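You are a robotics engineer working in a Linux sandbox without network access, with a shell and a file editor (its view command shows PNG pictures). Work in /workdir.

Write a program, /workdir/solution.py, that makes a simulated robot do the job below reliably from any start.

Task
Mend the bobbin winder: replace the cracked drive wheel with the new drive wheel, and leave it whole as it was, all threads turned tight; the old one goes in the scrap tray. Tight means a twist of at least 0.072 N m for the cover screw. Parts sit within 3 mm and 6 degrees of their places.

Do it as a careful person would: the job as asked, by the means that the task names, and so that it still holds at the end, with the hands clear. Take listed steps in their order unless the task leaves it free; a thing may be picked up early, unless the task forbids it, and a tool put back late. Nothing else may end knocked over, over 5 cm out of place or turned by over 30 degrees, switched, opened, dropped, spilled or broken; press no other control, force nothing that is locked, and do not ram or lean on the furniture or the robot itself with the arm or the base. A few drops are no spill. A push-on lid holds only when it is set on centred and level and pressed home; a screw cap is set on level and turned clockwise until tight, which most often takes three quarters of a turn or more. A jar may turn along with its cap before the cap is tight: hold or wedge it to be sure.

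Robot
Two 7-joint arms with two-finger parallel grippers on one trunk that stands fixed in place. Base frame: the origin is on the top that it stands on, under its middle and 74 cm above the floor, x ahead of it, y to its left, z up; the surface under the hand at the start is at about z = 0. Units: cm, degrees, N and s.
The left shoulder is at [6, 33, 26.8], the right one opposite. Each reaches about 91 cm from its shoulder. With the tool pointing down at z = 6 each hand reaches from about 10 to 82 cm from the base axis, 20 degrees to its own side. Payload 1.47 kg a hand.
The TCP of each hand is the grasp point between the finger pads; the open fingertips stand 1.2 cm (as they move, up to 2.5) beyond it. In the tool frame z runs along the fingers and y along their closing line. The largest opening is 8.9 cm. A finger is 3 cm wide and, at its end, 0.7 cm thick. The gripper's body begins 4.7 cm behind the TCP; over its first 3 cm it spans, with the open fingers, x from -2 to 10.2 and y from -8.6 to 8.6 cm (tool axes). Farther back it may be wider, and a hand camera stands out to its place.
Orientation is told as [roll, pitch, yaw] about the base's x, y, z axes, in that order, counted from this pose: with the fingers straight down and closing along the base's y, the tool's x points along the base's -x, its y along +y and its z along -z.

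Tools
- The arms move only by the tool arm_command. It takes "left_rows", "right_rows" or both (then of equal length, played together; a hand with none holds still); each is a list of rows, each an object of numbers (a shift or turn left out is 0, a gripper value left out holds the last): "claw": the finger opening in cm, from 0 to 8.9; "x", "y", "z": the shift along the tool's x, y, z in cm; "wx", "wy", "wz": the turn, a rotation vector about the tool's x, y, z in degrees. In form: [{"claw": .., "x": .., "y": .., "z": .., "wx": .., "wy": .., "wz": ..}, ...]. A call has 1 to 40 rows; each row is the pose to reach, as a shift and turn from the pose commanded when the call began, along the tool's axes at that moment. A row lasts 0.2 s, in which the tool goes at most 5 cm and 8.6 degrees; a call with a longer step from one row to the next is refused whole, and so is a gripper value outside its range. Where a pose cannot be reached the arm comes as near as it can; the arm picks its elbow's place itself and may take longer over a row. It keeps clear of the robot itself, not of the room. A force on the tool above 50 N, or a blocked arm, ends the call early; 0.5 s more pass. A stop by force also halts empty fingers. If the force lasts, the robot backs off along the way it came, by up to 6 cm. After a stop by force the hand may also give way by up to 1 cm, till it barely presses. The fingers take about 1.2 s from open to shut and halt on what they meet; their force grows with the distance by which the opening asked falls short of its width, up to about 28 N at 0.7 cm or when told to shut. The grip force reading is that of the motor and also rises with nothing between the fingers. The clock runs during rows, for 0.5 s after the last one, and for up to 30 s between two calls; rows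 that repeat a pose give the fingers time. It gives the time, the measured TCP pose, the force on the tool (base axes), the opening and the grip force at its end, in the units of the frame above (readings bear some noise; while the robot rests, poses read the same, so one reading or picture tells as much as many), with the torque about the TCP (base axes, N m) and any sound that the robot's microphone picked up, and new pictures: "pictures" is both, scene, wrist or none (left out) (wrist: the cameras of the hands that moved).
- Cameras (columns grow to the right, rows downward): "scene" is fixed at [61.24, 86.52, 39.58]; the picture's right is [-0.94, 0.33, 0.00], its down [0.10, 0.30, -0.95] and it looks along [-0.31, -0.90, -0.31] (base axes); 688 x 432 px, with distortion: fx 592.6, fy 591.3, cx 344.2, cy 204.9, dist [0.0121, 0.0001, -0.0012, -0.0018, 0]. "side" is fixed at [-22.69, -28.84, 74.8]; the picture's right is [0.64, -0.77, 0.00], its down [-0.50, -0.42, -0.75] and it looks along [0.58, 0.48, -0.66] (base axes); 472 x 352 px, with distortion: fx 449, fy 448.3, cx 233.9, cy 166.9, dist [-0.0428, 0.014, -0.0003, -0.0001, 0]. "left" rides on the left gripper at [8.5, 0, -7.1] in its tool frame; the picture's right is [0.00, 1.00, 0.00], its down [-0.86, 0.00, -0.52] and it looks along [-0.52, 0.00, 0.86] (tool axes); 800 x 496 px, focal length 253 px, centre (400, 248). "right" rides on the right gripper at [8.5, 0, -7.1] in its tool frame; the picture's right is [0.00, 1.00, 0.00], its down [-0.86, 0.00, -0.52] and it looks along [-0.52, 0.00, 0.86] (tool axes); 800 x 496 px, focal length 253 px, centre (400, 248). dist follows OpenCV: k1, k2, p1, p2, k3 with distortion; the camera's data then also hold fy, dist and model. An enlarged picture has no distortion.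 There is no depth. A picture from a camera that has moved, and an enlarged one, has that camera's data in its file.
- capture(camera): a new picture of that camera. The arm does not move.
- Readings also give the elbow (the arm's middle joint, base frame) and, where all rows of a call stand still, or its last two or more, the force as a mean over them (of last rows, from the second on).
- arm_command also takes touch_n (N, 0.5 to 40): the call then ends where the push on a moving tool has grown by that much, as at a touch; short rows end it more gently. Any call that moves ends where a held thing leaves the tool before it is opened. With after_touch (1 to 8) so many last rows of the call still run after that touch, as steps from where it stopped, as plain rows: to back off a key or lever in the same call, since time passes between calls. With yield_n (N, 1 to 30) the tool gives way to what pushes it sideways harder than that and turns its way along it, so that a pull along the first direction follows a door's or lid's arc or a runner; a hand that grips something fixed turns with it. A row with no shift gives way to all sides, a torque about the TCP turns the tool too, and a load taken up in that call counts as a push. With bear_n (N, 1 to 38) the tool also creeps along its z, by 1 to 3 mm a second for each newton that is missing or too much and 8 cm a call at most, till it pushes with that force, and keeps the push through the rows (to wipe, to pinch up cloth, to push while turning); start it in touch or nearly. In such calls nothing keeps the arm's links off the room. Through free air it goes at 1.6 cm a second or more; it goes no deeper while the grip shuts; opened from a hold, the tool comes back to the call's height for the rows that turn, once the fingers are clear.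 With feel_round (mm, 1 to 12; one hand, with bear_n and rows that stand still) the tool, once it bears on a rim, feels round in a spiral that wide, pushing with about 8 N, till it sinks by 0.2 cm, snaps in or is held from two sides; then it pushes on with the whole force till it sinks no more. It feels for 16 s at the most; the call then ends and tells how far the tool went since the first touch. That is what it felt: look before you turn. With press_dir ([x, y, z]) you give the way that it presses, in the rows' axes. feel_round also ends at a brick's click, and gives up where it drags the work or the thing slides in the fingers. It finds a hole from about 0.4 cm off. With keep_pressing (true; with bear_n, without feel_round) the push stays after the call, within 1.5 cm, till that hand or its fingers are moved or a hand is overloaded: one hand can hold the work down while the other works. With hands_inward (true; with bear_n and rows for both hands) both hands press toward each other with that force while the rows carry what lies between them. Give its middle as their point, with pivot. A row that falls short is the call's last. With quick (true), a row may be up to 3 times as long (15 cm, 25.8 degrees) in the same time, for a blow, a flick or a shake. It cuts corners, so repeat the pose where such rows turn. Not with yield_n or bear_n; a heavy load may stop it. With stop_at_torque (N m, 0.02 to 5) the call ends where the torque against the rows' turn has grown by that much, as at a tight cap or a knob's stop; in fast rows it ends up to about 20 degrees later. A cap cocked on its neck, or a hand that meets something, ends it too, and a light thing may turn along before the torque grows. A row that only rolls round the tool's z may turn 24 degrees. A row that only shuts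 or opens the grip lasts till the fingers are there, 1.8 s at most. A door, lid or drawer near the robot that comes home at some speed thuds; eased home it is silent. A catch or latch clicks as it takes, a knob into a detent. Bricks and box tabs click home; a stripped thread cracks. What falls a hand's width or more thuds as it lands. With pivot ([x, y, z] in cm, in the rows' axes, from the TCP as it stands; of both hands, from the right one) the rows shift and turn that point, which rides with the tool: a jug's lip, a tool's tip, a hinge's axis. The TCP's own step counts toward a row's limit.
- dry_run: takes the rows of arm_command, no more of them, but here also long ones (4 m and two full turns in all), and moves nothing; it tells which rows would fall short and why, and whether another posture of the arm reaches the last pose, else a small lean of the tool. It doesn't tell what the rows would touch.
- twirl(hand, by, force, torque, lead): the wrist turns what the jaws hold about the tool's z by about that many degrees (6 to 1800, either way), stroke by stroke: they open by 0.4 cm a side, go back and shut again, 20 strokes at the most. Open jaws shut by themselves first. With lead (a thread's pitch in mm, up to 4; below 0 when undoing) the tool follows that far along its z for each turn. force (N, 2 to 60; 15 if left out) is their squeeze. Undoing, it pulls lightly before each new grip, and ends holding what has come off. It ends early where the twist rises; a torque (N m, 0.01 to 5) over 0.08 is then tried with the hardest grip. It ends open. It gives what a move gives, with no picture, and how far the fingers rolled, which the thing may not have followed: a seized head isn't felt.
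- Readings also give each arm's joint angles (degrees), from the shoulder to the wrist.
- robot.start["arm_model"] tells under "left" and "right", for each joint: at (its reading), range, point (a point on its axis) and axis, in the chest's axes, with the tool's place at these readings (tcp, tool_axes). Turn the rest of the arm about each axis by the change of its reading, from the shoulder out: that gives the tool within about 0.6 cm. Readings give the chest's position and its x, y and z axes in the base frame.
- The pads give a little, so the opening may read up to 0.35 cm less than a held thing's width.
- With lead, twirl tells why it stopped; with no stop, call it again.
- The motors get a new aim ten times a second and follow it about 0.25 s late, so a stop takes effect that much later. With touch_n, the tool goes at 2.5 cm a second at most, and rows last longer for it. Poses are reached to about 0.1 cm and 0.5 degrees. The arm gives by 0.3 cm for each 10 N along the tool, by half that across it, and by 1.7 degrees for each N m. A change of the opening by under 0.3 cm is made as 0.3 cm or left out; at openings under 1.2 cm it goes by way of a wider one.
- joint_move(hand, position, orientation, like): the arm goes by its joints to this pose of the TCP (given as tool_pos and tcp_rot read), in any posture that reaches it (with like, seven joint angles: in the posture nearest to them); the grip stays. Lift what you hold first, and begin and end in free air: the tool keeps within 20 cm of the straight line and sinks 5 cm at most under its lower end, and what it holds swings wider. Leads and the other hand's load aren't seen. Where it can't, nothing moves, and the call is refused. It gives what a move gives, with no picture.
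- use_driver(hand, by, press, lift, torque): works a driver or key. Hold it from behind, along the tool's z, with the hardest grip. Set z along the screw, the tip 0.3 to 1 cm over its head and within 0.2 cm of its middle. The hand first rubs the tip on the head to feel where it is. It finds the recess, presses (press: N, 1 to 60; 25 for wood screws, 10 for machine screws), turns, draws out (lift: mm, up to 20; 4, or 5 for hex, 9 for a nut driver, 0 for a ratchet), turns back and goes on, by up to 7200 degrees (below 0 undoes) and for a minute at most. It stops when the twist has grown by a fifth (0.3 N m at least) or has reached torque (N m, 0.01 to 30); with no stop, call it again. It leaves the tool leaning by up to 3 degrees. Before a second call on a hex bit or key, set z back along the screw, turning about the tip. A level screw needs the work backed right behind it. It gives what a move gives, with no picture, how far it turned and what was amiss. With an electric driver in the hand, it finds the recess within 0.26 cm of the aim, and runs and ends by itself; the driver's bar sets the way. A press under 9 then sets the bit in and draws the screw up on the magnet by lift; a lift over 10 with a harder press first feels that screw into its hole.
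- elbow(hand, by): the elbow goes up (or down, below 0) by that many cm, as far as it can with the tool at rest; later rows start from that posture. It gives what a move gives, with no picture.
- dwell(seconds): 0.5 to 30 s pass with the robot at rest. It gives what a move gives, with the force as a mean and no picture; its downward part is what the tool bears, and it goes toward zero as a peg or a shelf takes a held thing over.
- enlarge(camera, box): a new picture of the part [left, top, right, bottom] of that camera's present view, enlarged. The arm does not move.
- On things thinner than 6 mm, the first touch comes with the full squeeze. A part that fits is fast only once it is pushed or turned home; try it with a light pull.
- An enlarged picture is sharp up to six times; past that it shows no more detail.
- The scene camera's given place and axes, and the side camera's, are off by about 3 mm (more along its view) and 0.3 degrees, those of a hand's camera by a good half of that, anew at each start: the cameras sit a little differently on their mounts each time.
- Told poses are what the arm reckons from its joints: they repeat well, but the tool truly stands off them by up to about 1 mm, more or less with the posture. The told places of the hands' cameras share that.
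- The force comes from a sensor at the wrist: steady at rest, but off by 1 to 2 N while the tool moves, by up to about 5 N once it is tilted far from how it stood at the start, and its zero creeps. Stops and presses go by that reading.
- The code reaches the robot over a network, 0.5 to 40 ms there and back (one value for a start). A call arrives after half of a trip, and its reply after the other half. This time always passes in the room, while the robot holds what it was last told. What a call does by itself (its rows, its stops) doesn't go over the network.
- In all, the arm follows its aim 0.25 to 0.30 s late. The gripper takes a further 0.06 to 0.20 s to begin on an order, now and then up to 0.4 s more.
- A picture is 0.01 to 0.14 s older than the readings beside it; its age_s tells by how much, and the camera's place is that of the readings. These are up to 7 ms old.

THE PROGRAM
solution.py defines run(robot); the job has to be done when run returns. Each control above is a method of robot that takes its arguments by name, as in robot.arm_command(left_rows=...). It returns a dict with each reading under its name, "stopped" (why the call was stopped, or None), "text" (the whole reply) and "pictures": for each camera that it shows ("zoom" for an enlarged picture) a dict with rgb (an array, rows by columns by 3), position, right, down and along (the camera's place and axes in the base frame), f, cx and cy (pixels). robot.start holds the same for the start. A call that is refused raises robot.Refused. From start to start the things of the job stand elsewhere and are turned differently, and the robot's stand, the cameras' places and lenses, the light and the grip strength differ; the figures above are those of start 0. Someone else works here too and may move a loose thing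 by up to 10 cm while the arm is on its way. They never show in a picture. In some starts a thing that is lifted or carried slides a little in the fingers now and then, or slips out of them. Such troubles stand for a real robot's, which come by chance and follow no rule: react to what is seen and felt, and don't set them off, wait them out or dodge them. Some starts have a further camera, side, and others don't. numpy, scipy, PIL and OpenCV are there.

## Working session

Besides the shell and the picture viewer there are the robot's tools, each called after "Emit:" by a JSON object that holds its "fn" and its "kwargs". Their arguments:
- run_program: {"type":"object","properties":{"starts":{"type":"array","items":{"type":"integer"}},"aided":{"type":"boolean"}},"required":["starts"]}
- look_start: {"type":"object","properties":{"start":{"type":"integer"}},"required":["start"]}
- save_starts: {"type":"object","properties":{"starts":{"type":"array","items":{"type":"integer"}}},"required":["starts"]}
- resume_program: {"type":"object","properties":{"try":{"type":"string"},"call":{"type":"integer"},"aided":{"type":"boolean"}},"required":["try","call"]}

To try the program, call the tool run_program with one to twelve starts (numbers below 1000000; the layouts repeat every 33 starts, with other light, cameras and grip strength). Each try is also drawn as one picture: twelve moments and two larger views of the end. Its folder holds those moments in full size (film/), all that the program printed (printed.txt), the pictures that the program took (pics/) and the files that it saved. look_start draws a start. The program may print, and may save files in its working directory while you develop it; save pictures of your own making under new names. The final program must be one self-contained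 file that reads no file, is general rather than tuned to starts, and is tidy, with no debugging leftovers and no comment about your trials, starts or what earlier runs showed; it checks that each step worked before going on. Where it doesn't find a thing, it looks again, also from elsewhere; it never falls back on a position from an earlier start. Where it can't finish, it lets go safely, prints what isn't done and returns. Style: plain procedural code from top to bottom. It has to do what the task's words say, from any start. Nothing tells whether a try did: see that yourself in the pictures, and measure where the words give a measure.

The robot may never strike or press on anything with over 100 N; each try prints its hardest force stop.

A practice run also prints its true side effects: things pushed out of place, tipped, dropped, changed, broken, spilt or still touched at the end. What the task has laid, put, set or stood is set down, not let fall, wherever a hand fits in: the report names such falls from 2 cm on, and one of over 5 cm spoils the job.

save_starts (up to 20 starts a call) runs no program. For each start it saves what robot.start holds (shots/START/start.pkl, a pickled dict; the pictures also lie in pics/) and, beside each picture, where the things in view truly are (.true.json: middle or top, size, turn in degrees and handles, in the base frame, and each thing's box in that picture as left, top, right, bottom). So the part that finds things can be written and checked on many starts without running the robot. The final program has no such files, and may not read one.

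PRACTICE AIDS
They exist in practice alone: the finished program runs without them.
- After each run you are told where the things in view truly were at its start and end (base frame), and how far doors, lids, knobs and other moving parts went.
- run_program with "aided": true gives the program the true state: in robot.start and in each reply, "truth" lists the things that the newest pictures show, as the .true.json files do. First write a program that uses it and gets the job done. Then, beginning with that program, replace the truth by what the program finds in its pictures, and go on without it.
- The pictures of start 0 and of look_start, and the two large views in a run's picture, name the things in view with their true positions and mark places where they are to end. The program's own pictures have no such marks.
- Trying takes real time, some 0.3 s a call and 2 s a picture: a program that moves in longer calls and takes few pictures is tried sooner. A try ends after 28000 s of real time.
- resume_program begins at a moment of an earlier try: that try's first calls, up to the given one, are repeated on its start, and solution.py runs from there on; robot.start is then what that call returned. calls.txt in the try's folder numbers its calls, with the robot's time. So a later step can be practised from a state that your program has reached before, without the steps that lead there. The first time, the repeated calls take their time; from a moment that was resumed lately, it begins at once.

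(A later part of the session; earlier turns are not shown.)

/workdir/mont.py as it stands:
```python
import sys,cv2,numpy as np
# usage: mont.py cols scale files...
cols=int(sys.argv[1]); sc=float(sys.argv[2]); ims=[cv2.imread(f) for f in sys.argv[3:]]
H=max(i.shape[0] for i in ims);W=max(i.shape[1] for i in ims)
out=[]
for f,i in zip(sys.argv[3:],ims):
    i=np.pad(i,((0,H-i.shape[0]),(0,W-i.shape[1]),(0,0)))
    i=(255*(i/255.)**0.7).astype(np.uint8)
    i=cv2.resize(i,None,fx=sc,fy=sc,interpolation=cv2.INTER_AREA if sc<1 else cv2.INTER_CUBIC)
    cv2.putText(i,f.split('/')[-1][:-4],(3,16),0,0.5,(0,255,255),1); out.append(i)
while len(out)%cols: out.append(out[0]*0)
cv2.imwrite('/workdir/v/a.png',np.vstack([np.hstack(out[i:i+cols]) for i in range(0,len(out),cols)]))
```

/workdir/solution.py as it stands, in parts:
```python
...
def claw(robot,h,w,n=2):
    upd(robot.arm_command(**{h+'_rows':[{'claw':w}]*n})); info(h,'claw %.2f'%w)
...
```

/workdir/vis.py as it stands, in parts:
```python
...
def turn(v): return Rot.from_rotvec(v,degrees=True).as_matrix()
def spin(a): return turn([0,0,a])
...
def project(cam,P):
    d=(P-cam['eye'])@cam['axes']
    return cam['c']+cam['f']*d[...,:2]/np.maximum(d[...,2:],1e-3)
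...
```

View /workdir/v/a.png

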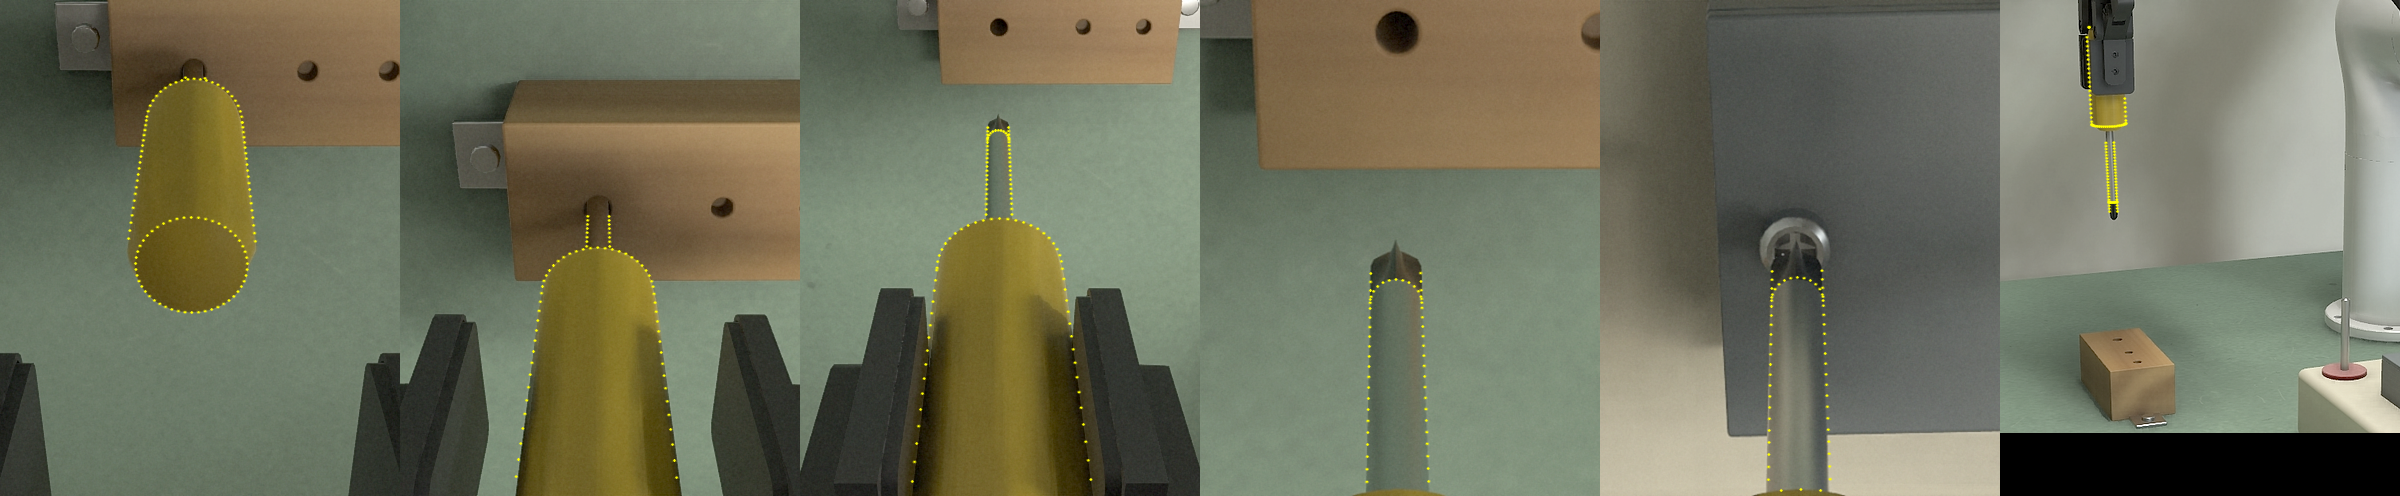

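```bash
cd /workdir; cat > mot.py <<'E'
import numpy as np, cv2
from scipy.spatial.transform import Rotation as Rot
from vis import *
DOWN=np.diag([-1.,1.,-1.])
now={}; aim={}; bot=[None]
def begin(robot):
    bot[0]=robot; now.update(robot.start)
    for h in('left','right'): aim[h]=pose(h)
def pose(h): return np.array(now[h+'_tool_pos'],float),Rot.from_euler('xyz',now[h+'_tcp_rot'],degrees=True).as_matrix()@DOWN
def force(h): return np.array(now[h+'_ft_force'],float)
def rotvec(R): return Rot.from_matrix(R).as_rotvec(degrees=True)
def wrap(a): return (a+180)%360-180
def heading(v): return np.degrees(np.arctan2(v[1],v[0]))
def attitude(yaw,lean=0.): return spin(yaw)@turn([0,lean,0])@DOWN
def yaw_of(R): return heading(R[:,1])-90
def base(h): return np.array([6,33 if h=='left' else -33,0.])
def steps(start,poses,shift=4.8,swing=8.4):
    out=[]; p0,R0=start
    for p,R in poses:
        w=rotvec(R0.T@R); n=int(max(1,np.ceil(np.linalg.norm(p-p0)/shift),np.ceil(np.linalg.norm(w)/swing)))
        out+=[(p0+(p-p0)*k/n,R0@turn(w*k/n)) for k in range(1,n+1)]; p0,R0=p,R
    return out
def as_rows(h,poses,claw=None):
    p0,R0=aim[h]; rows=[]; last=np.zeros(3)
    for p,R in poses:
        w=rotvec(R0.T@R); other=w*(1-360/max(np.linalg.norm(w),1e-9))
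        last=min(w,other,key=lambda v:np.linalg.norm(v-last))
        row=dict(zip(('x','y','z','wx','wy','wz'),np.round(np.r_[(p-p0)@R0,last],4).tolist()))
        if claw is not None: row['claw']=float(claw)
        rows.append(row)
    return rows
def play(paths,claw={},**opt):
    n=max(map(len,paths.values())); paths={h:list(v)+[v[-1]]*(n-len(v)) for h,v in paths.items()}
    for k in range(0,n,40):
        r=bot[0].arm_command(**{h+'_rows':as_rows(h,v[k:k+40],claw.get(h)) for h,v in paths.items()},**opt); now.update(r)
        for h,v in paths.items():
            (p,R),(q,Q)=v[k:k+40][-1],pose(h)
            w=rotvec(R.T@Q)
            if r['stopped'] or 'bear_n' in opt: aim[h]=q,(R if np.linalg.norm(w)<.7 else Q)
            elif np.linalg.norm(force(h))>2.5: aim[h]=p,R
            elif np.linalg.norm(q-p)>.4 or np.linalg.norm(w)>1.5: aim[h]=q,Q
            else: aim[h]=p+.15*(q-p),R@turn(.1*w)
        if r['stopped']: break
    return r['stopped']
def move(h,p,R=None,claw=None,shift=4.8,hold=0,**opt):
    R=aim[h][1] if R is None else R
    path=steps(aim[h],[(np.array(p,float),R)],shift,20 if opt.get('quick') else 8.4)
    return play({h:path+path[-1:]*hold},{h:claw},**opt)
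def roll_of(h,p,R):
    """wrist roll: 0 with camera facing away from own base"""
    return wrap(yaw_of(R)-heading(p-base(h))-180)
def swing(h,p,yaw,lean=0.,start=None):
    p0,R0=start or aim[h]; b=base(h); p=np.array(p,float)
    a0=heading(p0-b); a1=a0+wrap(heading(p-b)-a0)
    r0=roll_of(h,p0,R0)
    if start is None:
        j=now[h+'_joint angles'][6]*(1 if h=='left' else -1); r0=j+wrap(r0-j)
    r1=wrap(yaw-a1-180); y0=a0+r0+180; y1=a1+r1+180
    l0=rotvec(spin(-y0)@R0@DOWN)
    n=int(max(1,np.ceil(np.linalg.norm(p-p0)/4.6),np.ceil(np.hypot(y1-y0,lean-l0[1])/18)))
    return [(p0+(p-p0)*t,spin(y0+(y1-y0)*t)@turn(l0+t*(np.array([0,lean,0])-l0))@DOWN) for t in np.arange(1,n+1)/n]
def dry(paths):
    n=max(map(len,paths.values())); paths={h:list(v)+[v[-1]]*(n-len(v)) for h,v in paths.items()}
    return bot[0].dry_run(**{h+'_rows':as_rows(h,v) for h,v in paths.items()})['text']
def info(h,tag=''):
    r=now
    print(tag,'t',r['time_s'],r[h+'_tool_pos'],r[h+'_tcp_rot'],'F',r[h+'_ft_force'],'T',r[h+'_wrist_torque'],'w',r[h+'_width'],(r['stopped'] or '')[:70],[l for l in r['text'].split('\n') if not l.startswith(('left','right','chest','time','stopped','taken'))] or '')
def save(name,pic,h=None):
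    import pickle
    if h: pic['state']={k:v for k,v in now.items() if k.startswith(h)}
    pic={k:v for k,v in pic.items() if k!='tone'}
    cv2.imwrite(name+'.png',cv2.cvtColor(pic['rgb'],cv2.COLOR_RGB2BGR)); pickle.dump(pic,open(name+'.pkl','wb'))
def close_up(h,P,mount=np.zeros(6),margin=6):
    p,R=pose(h); A=R@np.array([[0,-.856,-.517],[1,0,0],[0,-.517,.856]])
    cam=dict(eye=p+R@[8.5,0,-7.1],axes=A,f=253.2,c=np.array([400,248.]))
    q=project(cam,np.array(P,float)); lo,hi=q.min(0)-margin,q.max(0)+margin
    half=max((hi-lo)[0]/800,(hi-lo)[1]/496,1/6)*np.array([400,248]); half=np.minimum(half,[400,248]); mid=np.clip((lo+hi)/2,half,[800,496]-half)
    return bot[0].enlarge(camera=h,box=[int(v) for v in np.round(np.r_[mid-half,mid+half])])['pictures']['zoom']
def around(at,r,z0,z1): return [[at[0]+a*r,at[1]+b*r,z] for a,b in((1,0),(-1,0),(0,1),(0,-1),(.7,.7),(-.7,.7),(.7,-.7),(-.7,-.7)) for z in(z0,z1)]
E
cat > build.sh <<'E'
#!/bin/bash
# usage: build.sh exp.py
(cat vis.py; grep -v "^from vis" mot.py; cat $1) > solution.py
E
chmod +x build.sh; cat > exp.py <<'E'
def run(robot):
    begin(robot)
    up={h:steps(aim[h],[(np.r_[aim[h][0][:2],max(aim[h][0][2],34)],aim[h][1])]) for h in aim}
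    play(up)
    goal={'left':[34,10,40],'right':[34,-34,40]}
    paths={h:swing(h,goal[h],heading(goal[h]-base(h))+180,0) for h in aim}
    print(dry(paths))
    play(paths,quick=True)
    for h in aim:
        info(h); print(now[h+'_joint angles'],now[h+'_elbow'])
        save('sv_'+h,robot.capture(camera=h)['pictures'][h],h)
E
./build.sh exp.py
```

```text
(no output)
```

Emit:
{"fn": "run_program", "kwargs": {"starts": [0,2,5,8,13,20,21,22,24,29,30,32]}}

```text
start 0: the program ran to its end; ended at 4 s after 5 calls; force stops 0; side effects: none; picture: runs/013_start0/film.png
truly, at the start (base frame, cm): bobbin winder middle [18.6, 1.2, 5.5], turned -88.0 degrees; new drive wheel middle [41.3, 9.1, 1.1], turned -4.0 degrees; wheel cover middle [18.5, 4.2, 6.9], turned -88.0 degrees; bobbin middle [18.5, 4.2, 10.0], turned -88.0 degrees; cover screw middle [18.4, 8.6, 8.0], turned -88.0 degrees; bobbin collar middle [18.5, 4.2, 9.0], turned -88.0 degrees; scrap top [35.8, 27.7, 0.4], turned -109.0 degrees; leaflet middle [56.7, 11.9, 13.3], turned -93.0 degrees; scrap tray middle [35.8, 27.7, 1.1], turned -109.0 degrees; cross screwdriver middle [34.1, -24.1, 7.8], turned -90.0 degrees
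truly, at the end (base frame, cm): bobbin winder middle [18.6, 1.2, 5.5], turned -88.0 degrees; new drive wheel middle [41.3, 9.1, 1.1], turned -4.0 degrees; wheel cover middle [18.5, 4.2, 6.9], turned -88.0 degrees; bobbin middle [18.5, 4.2, 10.0], turned -88.0 degrees; cover screw middle [18.4, 8.6, 8.0], turned -88.0 degrees; cover screw middle [18.6, -0.2, 8.0], turned -88.0 degrees; bobbin collar middle [18.5, 4.2, 9.0], turned -88.0 degrees; scrap top [35.8, 27.7, 0.4], turned -109.0 degrees; cross screwdriver middle [34.1, -24.1, 7.8], turned -90.0 degrees; leaflet middle [56.7, 11.9, 13.3], turned -93.0 degrees; scrap tray middle [35.8, 27.7, 1.1], turned -109.0 degrees
every row is in reach
 t 3.9 [33.96, 10.0, 40.01] [-0.2, 0.0, 140.2] F [0.0, -0.1, -0.2] T [0.03, 0.0, -0.01] w 8.88  
[-8.1, -26.9, 34.4, 108.7, 14.7, 93.8, -15.6] [-2.9, 28.7, 54.9]
 t 3.9 [34.04, -33.99, 40.0] [-0.1, 0.3, 177.9] F [0.1, -0.1, 0.0] T [0.02, 0.01, 0.0] w 8.88  
[-7.8, -36.1, 3.5, 120.4, 2.2, 95.4, -2.6] [-6.89, -30.91, 53.6]

start 2: the program ran to its end; ended at 4 s after 5 calls; force stops 0; side effects: none; picture: runs/013_start2/film.png
truly, at the start (base frame, cm): bobbin winder middle [14.2, -17.8, 5.5], turned -50.0 degrees; new drive wheel middle [24.4, -4.5, 1.1], turned -119.0 degrees; wheel cover middle [12.2, -15.5, 6.9], turned -50.0 degrees; bobbin middle [12.2, -15.5, 10.0], turned -50.0 degrees; cover screw middle [9.4, -12.2, 8.0], turned -50.0 degrees; cover screw middle [15.1, -18.9, 8.0], turned -50.0 degrees; bobbin collar middle [12.2, -15.5, 9.0], turned -50.0 degrees; scrap top [16.5, 3.5, 0.4], turned -30.0 degrees; cross screwdriver middle [49.2, -31.6, 7.8], turned -45.0 degrees; leaflet middle [49.7, 3.1, 13.3], turned -35.0 degrees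; scrap tray middle [16.5, 3.5, 1.1], turned -30.0 degrees
truly, at the end (base frame, cm): bobbin winder middle [14.2, -17.8, 5.5], turned -50.0 degrees; new drive wheel middle [24.4, -4.5, 1.1], turned -119.0 degrees; wheel cover middle [12.2, -15.5, 6.9], turned -50.0 degrees; bobbin middle [12.2, -15.5, 10.0], turned -50.0 degrees; cover screw middle [9.4, -12.2, 8.0], turned -50.0 degrees; cover screw middle [15.1, -18.9, 8.0], turned -50.0 degrees; bobbin collar middle [12.2, -15.5, 9.0], turned -50.0 degrees; scrap top [16.5, 3.5, 0.4], turned -30.0 degrees; cross screwdriver middle [49.2, -31.6, 7.8], turned -45.0 degrees; leaflet middle [49.7, 3.1, 13.3], turned -35.0 degrees; scrap tray middle [16.5, 3.5, 1.1], turned -30.0 degrees
every row is in reach
 t 3.5 [34.01, 9.98, 39.96] [0.0, 0.1, 140.4] F [-0.2, 0.1, 0.2] T [-0.02, -0.04, -0.01] w 8.89  
[28.7, -21.0, 8.1, 109.3, 2.9, 91.3, -3.2] [0.72, 35.11, 56.0]
 t 3.5 [33.97, -34.0, 40.05] [0.1, 0.1, 177.8] F [0.3, 0.0, -0.2] T [0.0, 0.05, 0.0] w 8.89  
[-13.6, -36.4, 7.1, 120.2, 4.2, 95.9, -5.3] [-6.7, -29.29, 53.5]

start 5: the program ran to its end; ended at 4 s after 5 calls; force stops 0; side effects: none; picture: runs/013_start5/film.png
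truly, at the start (base frame, cm): bobbin winder middle [29.6, -14.6, 5.5], turned -23.0 degrees; new drive wheel middle [12.5, -40.7, 1.1], turned 105.0 degrees; wheel cover middle [26.9, -13.5, 6.9], turned -23.0 degrees; bobbin middle [26.9, -13.5, 10.0], turned -23.0 degrees; cover screw middle [30.9, -15.2, 8.0], turned -23.0 degrees; bobbin collar middle [26.9, -13.5, 9.0], turned -23.0 degrees; scrap top [18.8, 5.2, 0.4], turned -63.0 degrees; leaflet middle [51.2, -0.8, 13.3], turned -58.0 degrees; cross screwdriver middle [44.9, -35.2, 7.8], turned -52.0 degrees; scrap tray middle [18.8, 5.2, 1.1], turned -63.0 degrees
truly, at the end (base frame, cm): bobbin winder middle [29.6, -14.6, 5.5], turned -23.0 degrees; new drive wheel middle [12.5, -40.7, 1.1], turned 105.0 degrees; wheel cover middle [26.9, -13.5, 6.9], turned -23.0 degrees; bobbin middle [26.9, -13.5, 10.0], turned -23.0 degrees; cover screw middle [22.8, -11.7, 8.0], turned -23.0 degrees; cover screw middle [30.9, -15.2, 8.0], turned -23.0 degrees; bobbin collar middle [26.9, -13.5, 9.0], turned -23.0 degrees; scrap top [18.8, 5.2, 0.4], turned -63.0 degrees; cross screwdriver middle [44.9, -35.2, 7.8], turned -52.0 degrees; leaflet middle [51.2, -0.8, 13.3], turned -58.0 degrees; scrap tray middle [18.8, 5.2, 1.1], turned -63.0 degrees
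every row is in reach
 t 3.5 [34.01, 10.01, 40.03] [-0.1, 0.1, 140.4] F [-0.1, -0.1, -0.1] T [0.02, -0.02, 0.0] w 8.87  
[18.3, -21.8, 16.0, 109.1, 5.8, 91.8, -6.2] [-0.3, 33.6, 55.91]
 t 3.5 [34.01, -33.99, 39.99] [0.2, 0.2, 178.1] F [0.0, 0.1, 0.0] T [0.0, 0.0, 0.0] w 8.87  
[-18.1, -36.9, 9.9, 120.3, 5.8, 95.9, -7.6] [-6.49, -28.01, 53.29]

start 8: the program ran to its end; ended at 4 s after 5 calls; force stops 0; side effects: none; picture: runs/013_start8/film.png
truly, at the start (base frame, cm): bobbin winder middle [34.6, -17.0, 5.5], turned -3.0 degrees; new drive wheel middle [38.2, -45.8, 1.1], turned 40.0 degrees; wheel cover middle [31.6, -16.8, 6.9], turned -3.0 degrees; bobbin middle [31.6, -16.8, 10.0], turned -3.0 degrees; cover screw middle [27.2, -16.6, 8.0], turned -3.0 degrees; cover screw middle [36.0, -17.0, 8.0], turned -3.0 degrees; bobbin collar middle [31.6, -16.8, 9.0], turned -3.0 degrees; scrap top [16.9, -3.8, 0.4], turned -58.0 degrees; cross screwdriver middle [51.2, -29.6, 7.8], turned -42.0 degrees; leaflet middle [47.0, 11.9, 13.3], turned -39.0 degrees; scrap tray middle [16.9, -3.8, 1.1], turned -58.0 degrees
truly, at the end (base frame, cm): bobbin winder middle [34.6, -17.0, 5.5], turned -3.0 degrees; new drive wheel middle [38.2, -45.8, 1.1], turned 40.0 degrees; wheel cover middle [31.6, -16.8, 6.9], turned -3.0 degrees; bobbin middle [31.6, -16.8, 10.0], turned -3.0 degrees; cover screw middle [27.2, -16.6, 8.0], turned -3.0 degrees; cover screw middle [36.0, -17.0, 8.0], turned -3.0 degrees; bobbin collar middle [31.6, -16.8, 9.0], turned -3.0 degrees; scrap top [16.9, -3.8, 0.4], turned -58.0 degrees; cross screwdriver middle [51.2, -29.6, 7.8], turned -42.0 degrees; leaflet middle [47.0, 11.9, 13.3], turned -39.0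 degrees
every row is in reach
 t 3.8 [33.98, 10.0, 40.0] [-0.1, -0.1, 140.6] F [-0.6, -0.2, -0.3] T [0.03, -0.08, 0.0] w 8.87  
[35.8, -20.6, 2.8, 109.2, 0.9, 91.6, -0.9] [1.49, 36.0, 56.09]
 t 3.8 [34.0, -34.02, 39.96] [0.1, -0.1, 177.8] F [0.0, 0.0, 0.1] T [-0.01, -0.01, 0.0] w 8.87  
[32.7, -39.7, -20.6, 119.7, -13.2, 98.0, 17.0] [-5.61, -42.59, 52.51]

start 13: the program ran to its end; ended at 4 s after 5 calls; force stops 0; side effects: none; picture: runs/013_start13/film.png
truly, at the start (base frame, cm): bobbin winder middle [22.1, -15.9, 5.5], turned -83.0 degrees; new drive wheel middle [-0.2, -18.2, 1.1], turned -47.0 degrees; wheel cover middle [21.7, -12.9, 6.9], turned -83.0 degrees; bobbin middle [21.7, -12.9, 10.0], turned -83.0 degrees; cover screw middle [21.2, -8.5, 8.0], turned -83.0 degrees; cover screw middle [22.3, -17.3, 8.0], turned -83.0 degrees; bobbin collar middle [21.8, -12.9, 9.0], turned -83.0 degrees; scrap top [13.0, 2.7, 0.4], turned -66.0 degrees; cross screwdriver middle [25.2, -40.6, 7.8], turned -85.0 degrees; leaflet middle [45.0, -25.6, 13.3], turned -96.0 degrees; scrap tray middle [13.0, 2.7, 1.1], turned -66.0 degrees
truly, at the end (base frame, cm): bobbin winder middle [22.1, -15.9, 5.5], turned -83.0 degrees; new drive wheel middle [-0.2, -18.2, 1.1], turned -47.0 degrees; wheel cover middle [21.7, -12.9, 6.9], turned -83.0 degrees; bobbin middle [21.7, -12.9, 10.0], turned -83.0 degrees; cover screw middle [21.2, -8.5, 8.0], turned -83.0 degrees; cover screw middle [22.3, -17.3, 8.0], turned -83.0 degrees; bobbin collar middle [21.8, -12.9, 9.0], turned -83.0 degrees; scrap top [13.0, 2.7, 0.4], turned -66.0 degrees; cross screwdriver middle [25.2, -40.6, 7.8], turned -85.0 degrees; leaflet middle [45.0,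 -25.6, 13.3], turned -96.0 degrees
every row is in reach
 t 3.7 [33.99, 10.02, 39.96] [0.0, 0.0, 140.8] F [0.1, -0.1, -0.2] T [0.01, 0.01, 0.0] w 8.87  
[32.4, -20.8, 5.3, 109.3, 1.9, 91.4, -1.8] [1.11, 35.5, 56.1]
 t 3.7 [33.96, -33.97, 40.0] [0.1, 0.0, 178.1] F [0.0, 0.7, 0.4] T [-0.07, 0.0, 0.01] w 8.87  
[-18.5, -36.8, 10.2, 120.2, 6.0, 96.1, -7.8] [-6.43, -27.9, 53.4]

start 20: the program ran to its end; ended at 4 s after 5 calls; force stops 0; side effects: none; picture: runs/013_start20/film.png
truly, at the start (base frame, cm): bobbin winder middle [14.0, 6.9, 5.5], turned -82.0 degrees; new drive wheel middle [18.9, -16.9, 1.1], turned 166.0 degrees; wheel cover middle [13.6, 9.9, 6.9], turned -82.0 degrees; bobbin middle [13.6, 9.9, 10.0], turned -82.0 degrees; cover screw middle [13.0, 14.2, 8.0], turned -82.0 degrees; bobbin collar middle [13.6, 9.9, 9.0], turned -82.0 degrees; scrap top [29.3, 24.6, 0.4], turned -82.0 degrees; leaflet middle [55.3, -1.8, 13.3], turned -74.0 degrees; cross screwdriver middle [38.2, -24.0, 7.8], turned -85.0 degrees; scrap tray middle [29.3, 24.6, 1.1], turned -82.0 degrees
truly, at the end (base frame, cm): bobbin winder middle [14.0, 6.9, 5.5], turned -82.0 degrees; new drive wheel middle [18.9, -16.9, 1.1], turned 166.0 degrees; wheel cover middle [13.6, 9.9, 6.9], turned -82.0 degrees; bobbin middle [13.6, 9.9, 10.0], turned -82.0 degrees; cover screw middle [13.0, 14.2, 8.0], turned -82.0 degrees; bobbin collar middle [13.6, 9.9, 9.0], turned -82.0 degrees; scrap top [29.3, 24.6, 0.4], turned -82.0 degrees; cross screwdriver middle [38.2, -24.0, 7.8], turned -85.0 degrees; leaflet middle [55.3, -1.8, 13.3], turned -74.0 degrees; scrap tray middle [29.3, 24.6, 1.1], turned -82.0 degrees
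every row is in reach
 t 4.3 [34.0, 9.93, 39.98] [0.0, -0.1, 140.3] F [-0.1, 0.0, -0.2] T [-0.01, -0.01, 0.02] w 8.87  
[20.5, -21.3, 14.4, 109.0, 5.1, 91.8, -5.5] [0.0, 33.8, 55.89]
 t 4.3 [34.02, -34.01, 39.96] [-0.2, 0.0, 177.9] F [0.2, 0.2, -0.1] T [-0.03, 0.03, 0.0] w 8.87  
[-7.6, -36.0, 3.4, 120.3, 2.2, 95.5, -2.6] [-6.8, -31.02, 53.61]

start 21: the program ran to its end; ended at 4 s after 5 calls; force stops 0; side effects: none; picture: runs/013_start21/film.png
truly, at the start (base frame, cm): bobbin winder middle [25.3, -22.8, 5.5], turned -128.0 degrees; new drive wheel middle [13.9, -39.6, 1.1], turned 129.0 degrees; wheel cover middle [27.1, -20.4, 6.9], turned -128.0 degrees; bobbin middle [27.1, -20.4, 10.0], turned -128.0 degrees; cover screw middle [29.8, -16.9, 8.0], turned -128.0 degrees; bobbin collar middle [27.1, -20.4, 9.0], turned -128.0 degrees; scrap top [20.7, 0.0, 0.4], turned -59.0 degrees; leaflet middle [50.2, -20.4, 13.3], turned -99.0 degrees; cross screwdriver middle [24.1, -46.7, 7.8], turned -91.0 degrees; scrap tray middle [20.7, 0.0, 1.1], turned -59.0 degrees
truly, at the end (base frame, cm): bobbin winder middle [25.3, -22.8, 5.5], turned -128.0 degrees; new drive wheel middle [13.9, -39.6, 1.1], turned 129.0 degrees; wheel cover middle [27.1, -20.4, 6.9], turned -128.0 degrees; bobbin middle [27.1, -20.4, 10.0], turned -128.0 degrees; cover screw middle [29.8, -16.9, 8.0], turned -128.0 degrees; cover screw middle [24.4, -23.9, 8.0], turned -128.0 degrees; bobbin collar middle [27.1, -20.4, 9.0], turned -128.0 degrees; scrap top [20.7, 0.0, 0.4], turned -59.0 degrees; cross screwdriver middle [24.1, -46.7, 7.8], turned -91.0 degrees; leaflet middle [50.2, -20.4, 13.3], turned -99.0 degrees; scrap tray middle [20.7,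 0.0, 1.1], turned -59.0 degrees
every row is in reach
 t 4.2 [33.98, 10.03, 39.96] [0.0, 0.0, 140.6] F [0.1, -0.2, -0.1] T [0.04, 0.02, -0.01] w 8.88  
[26.5, -21.1, 9.8, 109.3, 3.5, 91.5, -3.7] [0.51, 34.8, 56.0]
 t 4.2 [33.98, -34.05, 39.97] [0.2, 0.1, 178.4] F [0.0, -0.3, 0.2] T [0.05, 0.01, 0.0] w 8.88  
[-20.3, -37.1, 11.2, 120.3, 6.5, 96.0, -9.0] [-6.4, -27.39, 53.3]

start 22: the program ran to its end; ended at 4 s after 5 calls; force stops 0; side effects: none; picture: runs/013_start22/film.png
truly, at the start (base frame, cm): bobbin winder middle [20.1, -17.4, 5.5], turned -63.0 degrees; wheel cover middle [18.7, -14.7, 6.9], turned -63.0 degrees; bobbin middle [18.7, -14.7, 10.0], turned -63.0 degrees; bobbin collar middle [18.7, -14.7, 9.0], turned -63.0 degrees; scrap top [18.8, 3.2, 0.4], turned -63.0 degrees; leaflet middle [47.0, -10.6, 13.3], turned -103.0 degrees; cross screwdriver middle [27.5, -44.7, 7.8], turned -84.0 degrees; scrap tray middle [18.8, 3.2, 1.1], turned -63.0 degrees
truly, at the end (base frame, cm): bobbin winder middle [20.1, -17.4, 5.5], turned -63.0 degrees; new drive wheel middle [5.8, -45.8, 1.1], turned 128.0 degrees; wheel cover middle [18.7, -14.7, 6.9], turned -63.0 degrees; bobbin middle [18.7, -14.7, 10.0], turned -63.0 degrees; cover screw middle [16.7, -10.8, 8.0], turned -63.0 degrees; cover screw middle [20.7, -18.7, 8.0], turned -63.0 degrees; bobbin collar middle [18.7, -14.7, 9.0], turned -63.0 degrees; scrap top [18.8, 3.2, 0.4], turned -63.0 degrees; cross screwdriver middle [27.5, -44.7, 7.8], turned -84.0 degrees; leaflet middle [47.0, -10.6, 13.3], turned -103.0 degrees; scrap tray middle [18.8, 3.2, 1.1], turned -63.0 degrees
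every row is in reach
 t 3.5 [33.98, 10.0, 40.01] [0.2, -0.1, 140.6] F [-0.2, -0.1, -0.2] T [0.01, -0.02, 0.0] w 8.87  ['head pan, tilt: [-37.4, 67.3]']
[37.9, -20.6, 1.0, 109.1, 0.6, 91.5, -0.5] [1.68, 36.21, 56.11]
 t 3.5 [33.94, -34.03, 39.97] [-0.2, -0.1, 178.1] F [0.0, -0.2, 0.3] T [0.02, 0.01, 0.0] w 8.87  ['head pan, tilt: [-37.4, 67.3]']
[-5.7, -36.0, 2.1, 120.3, 1.4, 95.7, -1.9] [-6.89, -31.5, 53.63]

start 24: the program ran to its end; ended at 4 s after 5 calls; force stops 0; side effects: none; picture: runs/013_start24/film.png
truly, at the start (base frame, cm): bobbin winder middle [13.3, -5.5, 5.5], turned -84.0 degrees; new drive wheel middle [26.8, -42.0, 1.1], turned 6.0 degrees; wheel cover middle [13.0, -2.5, 6.9], turned -84.0 degrees; bobbin middle [13.0, -2.5, 10.0], turned -84.0 degrees; cover screw middle [12.5, 1.9, 8.0], turned -84.0 degrees; bobbin collar middle [13.0, -2.5, 9.0], turned -84.0 degrees; scrap top [36.6, -8.8, 0.4], turned -161.0 degrees; cross screwdriver middle [37.9, -42.7, 7.8], turned -84.0 degrees; leaflet middle [61.0, -12.9, 13.3], turned -94.0 degrees; scrap tray middle [36.6, -8.8, 1.1], turned -161.0 degrees
truly, at the end (base frame, cm): bobbin winder middle [13.3, -5.5, 5.5], turned -84.0 degrees; new drive wheel middle [26.8, -42.0, 1.1], turned 6.0 degrees; wheel cover middle [13.0, -2.5, 6.9], turned -84.0 degrees; bobbin middle [13.0, -2.5, 10.0], turned -84.0 degrees; cover screw middle [12.5, 1.9, 8.0], turned -84.0 degrees; cover screw middle [13.4, -6.9, 8.0], turned -84.0 degrees; bobbin collar middle [13.0, -2.5, 9.0], turned -84.0 degrees; scrap top [36.6, -8.8, 0.4], turned -161.0 degrees; cross screwdriver middle [37.9, -42.7, 7.8], turned -84.0 degrees; scrap tray middle [36.6, -8.8, 1.1], turned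 -161.0 degrees
every row is in reach
 t 3.8 [34.02, 9.98, 39.98] [0.1, -0.2, 140.7] F [-0.1, -0.1, 0.6] T [0.02, -0.02, 0.0] w 8.88  
[2.1, -24.0, 27.6, 108.7, 11.0, 92.9, -11.1] [-1.7, 30.9, 55.49]
 t 3.8 [34.04, -33.96, 39.97] [0.2, -0.1, 177.8] F [-0.1, 0.5, 0.0] T [-0.07, -0.06, 0.0] w 8.88  
[26.3, -38.2, -16.9, 119.9, -10.6, 97.1, 13.7] [-6.01, -40.6, 52.9]

start 29: the program ran to its end; ended at 3 s after 5 calls; force stops 0; side effects: none; picture: runs/013_start29/film.png
truly, at the start (base frame, cm): bobbin winder middle [22.9, -14.8, 5.5], turned -17.0 degrees; new drive wheel middle [16.7, -31.3, 1.1], turned -167.0 degrees; wheel cover middle [20.1, -14.0, 6.9], turned -17.0 degrees; bobbin middle [20.1, -14.0, 10.0], turned -17.0 degrees; cover screw middle [15.9, -12.6, 8.0], turned -17.0 degrees; cover screw middle [24.3, -15.3, 8.0], turned -17.0 degrees; bobbin collar middle [20.1, -14.0, 9.0], turned -17.0 degrees; scrap top [12.3, 9.3, 0.4], turned -66.0 degrees; leaflet middle [50.7, -2.8, 13.3], turned -60.0 degrees; cross screwdriver middle [49.9, -27.4, 7.8], turned -46.0 degrees; scrap tray middle [12.3, 9.3, 1.1], turned -66.0 degrees
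truly, at the end (base frame, cm): bobbin winder middle [22.9, -14.8, 5.5], turned -17.0 degrees; new drive wheel middle [16.7, -31.3, 1.1], turned -167.0 degrees; wheel cover middle [20.1, -14.0, 6.9], turned -17.0 degrees; bobbin middle [20.1, -14.0, 10.0], turned -17.0 degrees; cover screw middle [15.9, -12.6, 8.0], turned -17.0 degrees; cover screw middle [24.3, -15.3, 8.0], turned -17.0 degrees; bobbin collar middle [20.1, -14.0, 9.0], turned -17.0 degrees; scrap top [12.3, 9.3, 0.4], turned -66.0 degrees; cross screwdriver middle [49.9, -27.4, 7.8], turned -46.0 degrees; leaflet middle [50.7, -2.8, 13.3], turned -60.0 degrees
every row is in reach
 t 3.4 [34.01, 10.02, 40.04] [-0.2, 0.0, 140.7] F [0.0, 0.2, -0.1] T [-0.04, -0.01, -0.01] w 8.88  
[29.1, -20.9, 8.0, 109.2, 2.6, 91.5, -2.7] [0.71, 35.11, 56.0]
 t 3.4 [33.99, -34.02, 40.02] [0.3, 0.1, 178.1] F [0.0, -0.4, 0.1] T [0.08, 0.0, 0.0] w 8.88  
[-4.3, -36.0, 1.5, 120.3, 0.6, 95.6, -1.1] [-6.93, -31.89, 53.6]

start 30: the program ran to its end; ended at 4 s after 5 calls; force stops 0; side effects: none; picture: runs/013_start30/film.png
truly, at the start (base frame, cm): bobbin winder middle [18.7, -0.3, 5.5], turned -48.0 degrees; new drive wheel middle [2.3, -14.5, 1.1], turned -156.0 degrees; wheel cover middle [16.7, 1.9, 6.9], turned -48.0 degrees; bobbin middle [16.7, 1.9, 10.0], turned -48.0 degrees; bobbin collar middle [16.7, 1.9, 9.0], turned -48.0 degrees; scrap top [26.2, 25.3, 0.4], turned -79.0 degrees; cross screwdriver middle [31.4, -19.7, 7.8], turned -85.0 degrees; leaflet middle [49.9, 12.7, 13.3], turned -100.0 degrees; scrap tray middle [26.2, 25.3, 1.1], turned -79.0 degrees
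truly, at the end (base frame, cm): bobbin winder middle [18.7, -0.3, 5.5], turned -48.0 degrees; new drive wheel middle [2.3, -14.5, 1.1], turned -156.0 degrees; wheel cover middle [16.7, 1.9, 6.9], turned -48.0 degrees; bobbin middle [16.7, 1.9, 10.0], turned -48.0 degrees; cover screw middle [19.6, -1.4, 8.0], turned -48.0 degrees; bobbin collar middle [16.7, 1.9, 9.0], turned -48.0 degrees; scrap top [26.2, 25.3, 0.4], turned -79.0 degrees; cross screwdriver middle [31.4, -19.7, 7.8], turned -85.0 degrees; leaflet middle [49.9, 12.7, 13.3], turned -100.0 degrees; scrap tray middle [26.2, 25.3, 1.1], turned -79.0 degrees
every row is in reach
 t 3.8 [34.0, 9.99, 40.05] [-0.2, 0.0, 140.5] F [0.0, 0.1, -0.1] T [-0.02, 0.0, 0.0] w 8.88  
[67.4, -22.5, -20.9, 108.9, -8.1, 92.2, 8.2] [5.21, 39.9, 55.7]
 t 3.8 [34.01, -33.99, 39.98] [-0.1, -0.3, 177.9] F [0.0, -0.3, 0.3] T [0.04, 0.01, -0.01] w 8.88  
[-2.6, -35.6, 0.3, 120.1, 0.3, 95.8, -0.2] [-6.8, -32.4, 53.7]

start 32: the program ran to its end; ended at 4 s after 5 calls; force stops 0; side effects: none; picture: runs/013_start32/film.png
truly, at the start (base frame, cm): bobbin winder middle [23.7, -20.1, 5.5], turned -96.0 degrees; new drive wheel middle [44.8, -17.6, 1.1], turned -48.0 degrees; wheel cover middle [24.0, -17.1, 6.9], turned -96.0 degrees; bobbin middle [24.0, -17.1, 10.0], turned -96.0 degrees; cover screw middle [24.4, -12.8, 8.0], turned -96.0 degrees; cover screw middle [23.5, -21.5, 8.0], turned -96.0 degrees; bobbin collar middle [24.0, -17.1, 9.0], turned -96.0 degrees; scrap top [23.4, 9.6, 0.4], turned -59.0 degrees; leaflet middle [59.4, -7.5, 13.3], turned -55.0 degrees; cross screwdriver middle [52.3, -31.7, 7.8], turned -48.0 degrees; scrap tray middle [23.4, 9.6, 1.1], turned -59.0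 degrees
truly, at the end (base frame, cm): bobbin winder middle [23.7, -20.1, 5.5], turned -96.0 degrees; new drive wheel middle [44.8, -17.6, 1.1], turned -48.0 degrees; wheel cover middle [24.0, -17.1, 6.9], turned -96.0 degrees; bobbin middle [24.0, -17.1, 10.0], turned -96.0 degrees; cover screw middle [24.4, -12.8, 8.0], turned -96.0 degrees; cover screw middle [23.5, -21.5, 8.0], turned -96.0 degrees; bobbin collar middle [24.0, -17.1, 9.0], turned -96.0 degrees; scrap top [23.4, 9.6, 0.4], turned -59.0 degrees; cross screwdriver middle [52.3, -31.7, 7.8], turned -48.0 degrees; scrap tray middle [23.4, 9.6, 1.1], turned -59.0 degrees; leaflet middle [59.4, -7.5, 13.3], turned -55.0 degrees
every row is in reach
 t 3.9 [34.01, 10.01, 40.03] [0.0, -0.2, 140.6] F [0.0, 0.0, -0.1] T [0.0, 0.01, 0.01] w 8.89  
[32.3, -20.5, 5.4, 108.9, 1.9, 91.8, -1.9] [1.2, 35.51, 56.09]
 t 3.9 [34.0, -34.02, 40.01] [-0.1, 0.2, 178.3] F [0.0, 0.1, 0.1] T [-0.01, 0.02, -0.01] w 8.89  
[-4.1, -36.0, 1.2, 120.4, 0.8, 95.5, -1.3] [-6.91, -32.01, 53.62]
```

```bash
cd /workdir; for d in runs/013*; do echo $d $(stat -c %y $d/solution.py | cut -c12-19) $(stat -c %y $d/sv_right.png | cut -c12-19) $(stat -c %y $d | cut -c12-19); done | sort -k2; L=""; for s in 0 2 13 21 22 24 29 30; do L="$L runs/013_start$s/sv_left.png runs/013_start$s/sv_right.png"; done; python3 mont.py 4 0.55 $L; python3 -c "
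import pickle,os
for s in os.listdir('shots'):
    f=f'shots/{s}/start.pkl'
    if os.path.exists(f):
        d=pickle.load(open(f,'rb'))
        k=[k for k in d if 'head' in k]
        if k: print(s,k,d[k[0]],d['pictures']['scene']['position'],d['pictures']['side']['position'])
"
```

```text
runs/013_start32 12:56:18 12:56:27 12:56:34
runs/013_start5 12:56:19 12:56:25 12:56:33
runs/013_start2 12:56:19 12:56:28 12:56:34
runs/013_start30 12:56:19 12:56:28 12:56:34
runs/013_start24 12:56:33 12:56:41 12:56:48
runs/013_start13 12:56:34 12:56:42 12:56:48
runs/013_start22 12:56:35 12:56:42 12:56:49
runs/013_start20 12:56:35 12:56:44 12:56:51
runs/013_start0 12:56:49 12:56:57 12:57:05
runs/013_start29 12:56:50 12:56:58 12:57:05
runs/013_start21 12:56:51 12:56:59 12:57:05
runs/013_start8 12:56:52 12:57:00 12:57:06
22 ['head pan, tilt'] [-37.4, 67.3] [-11.41  -3.51  78.36] [48.3  32.64 81.48]
```

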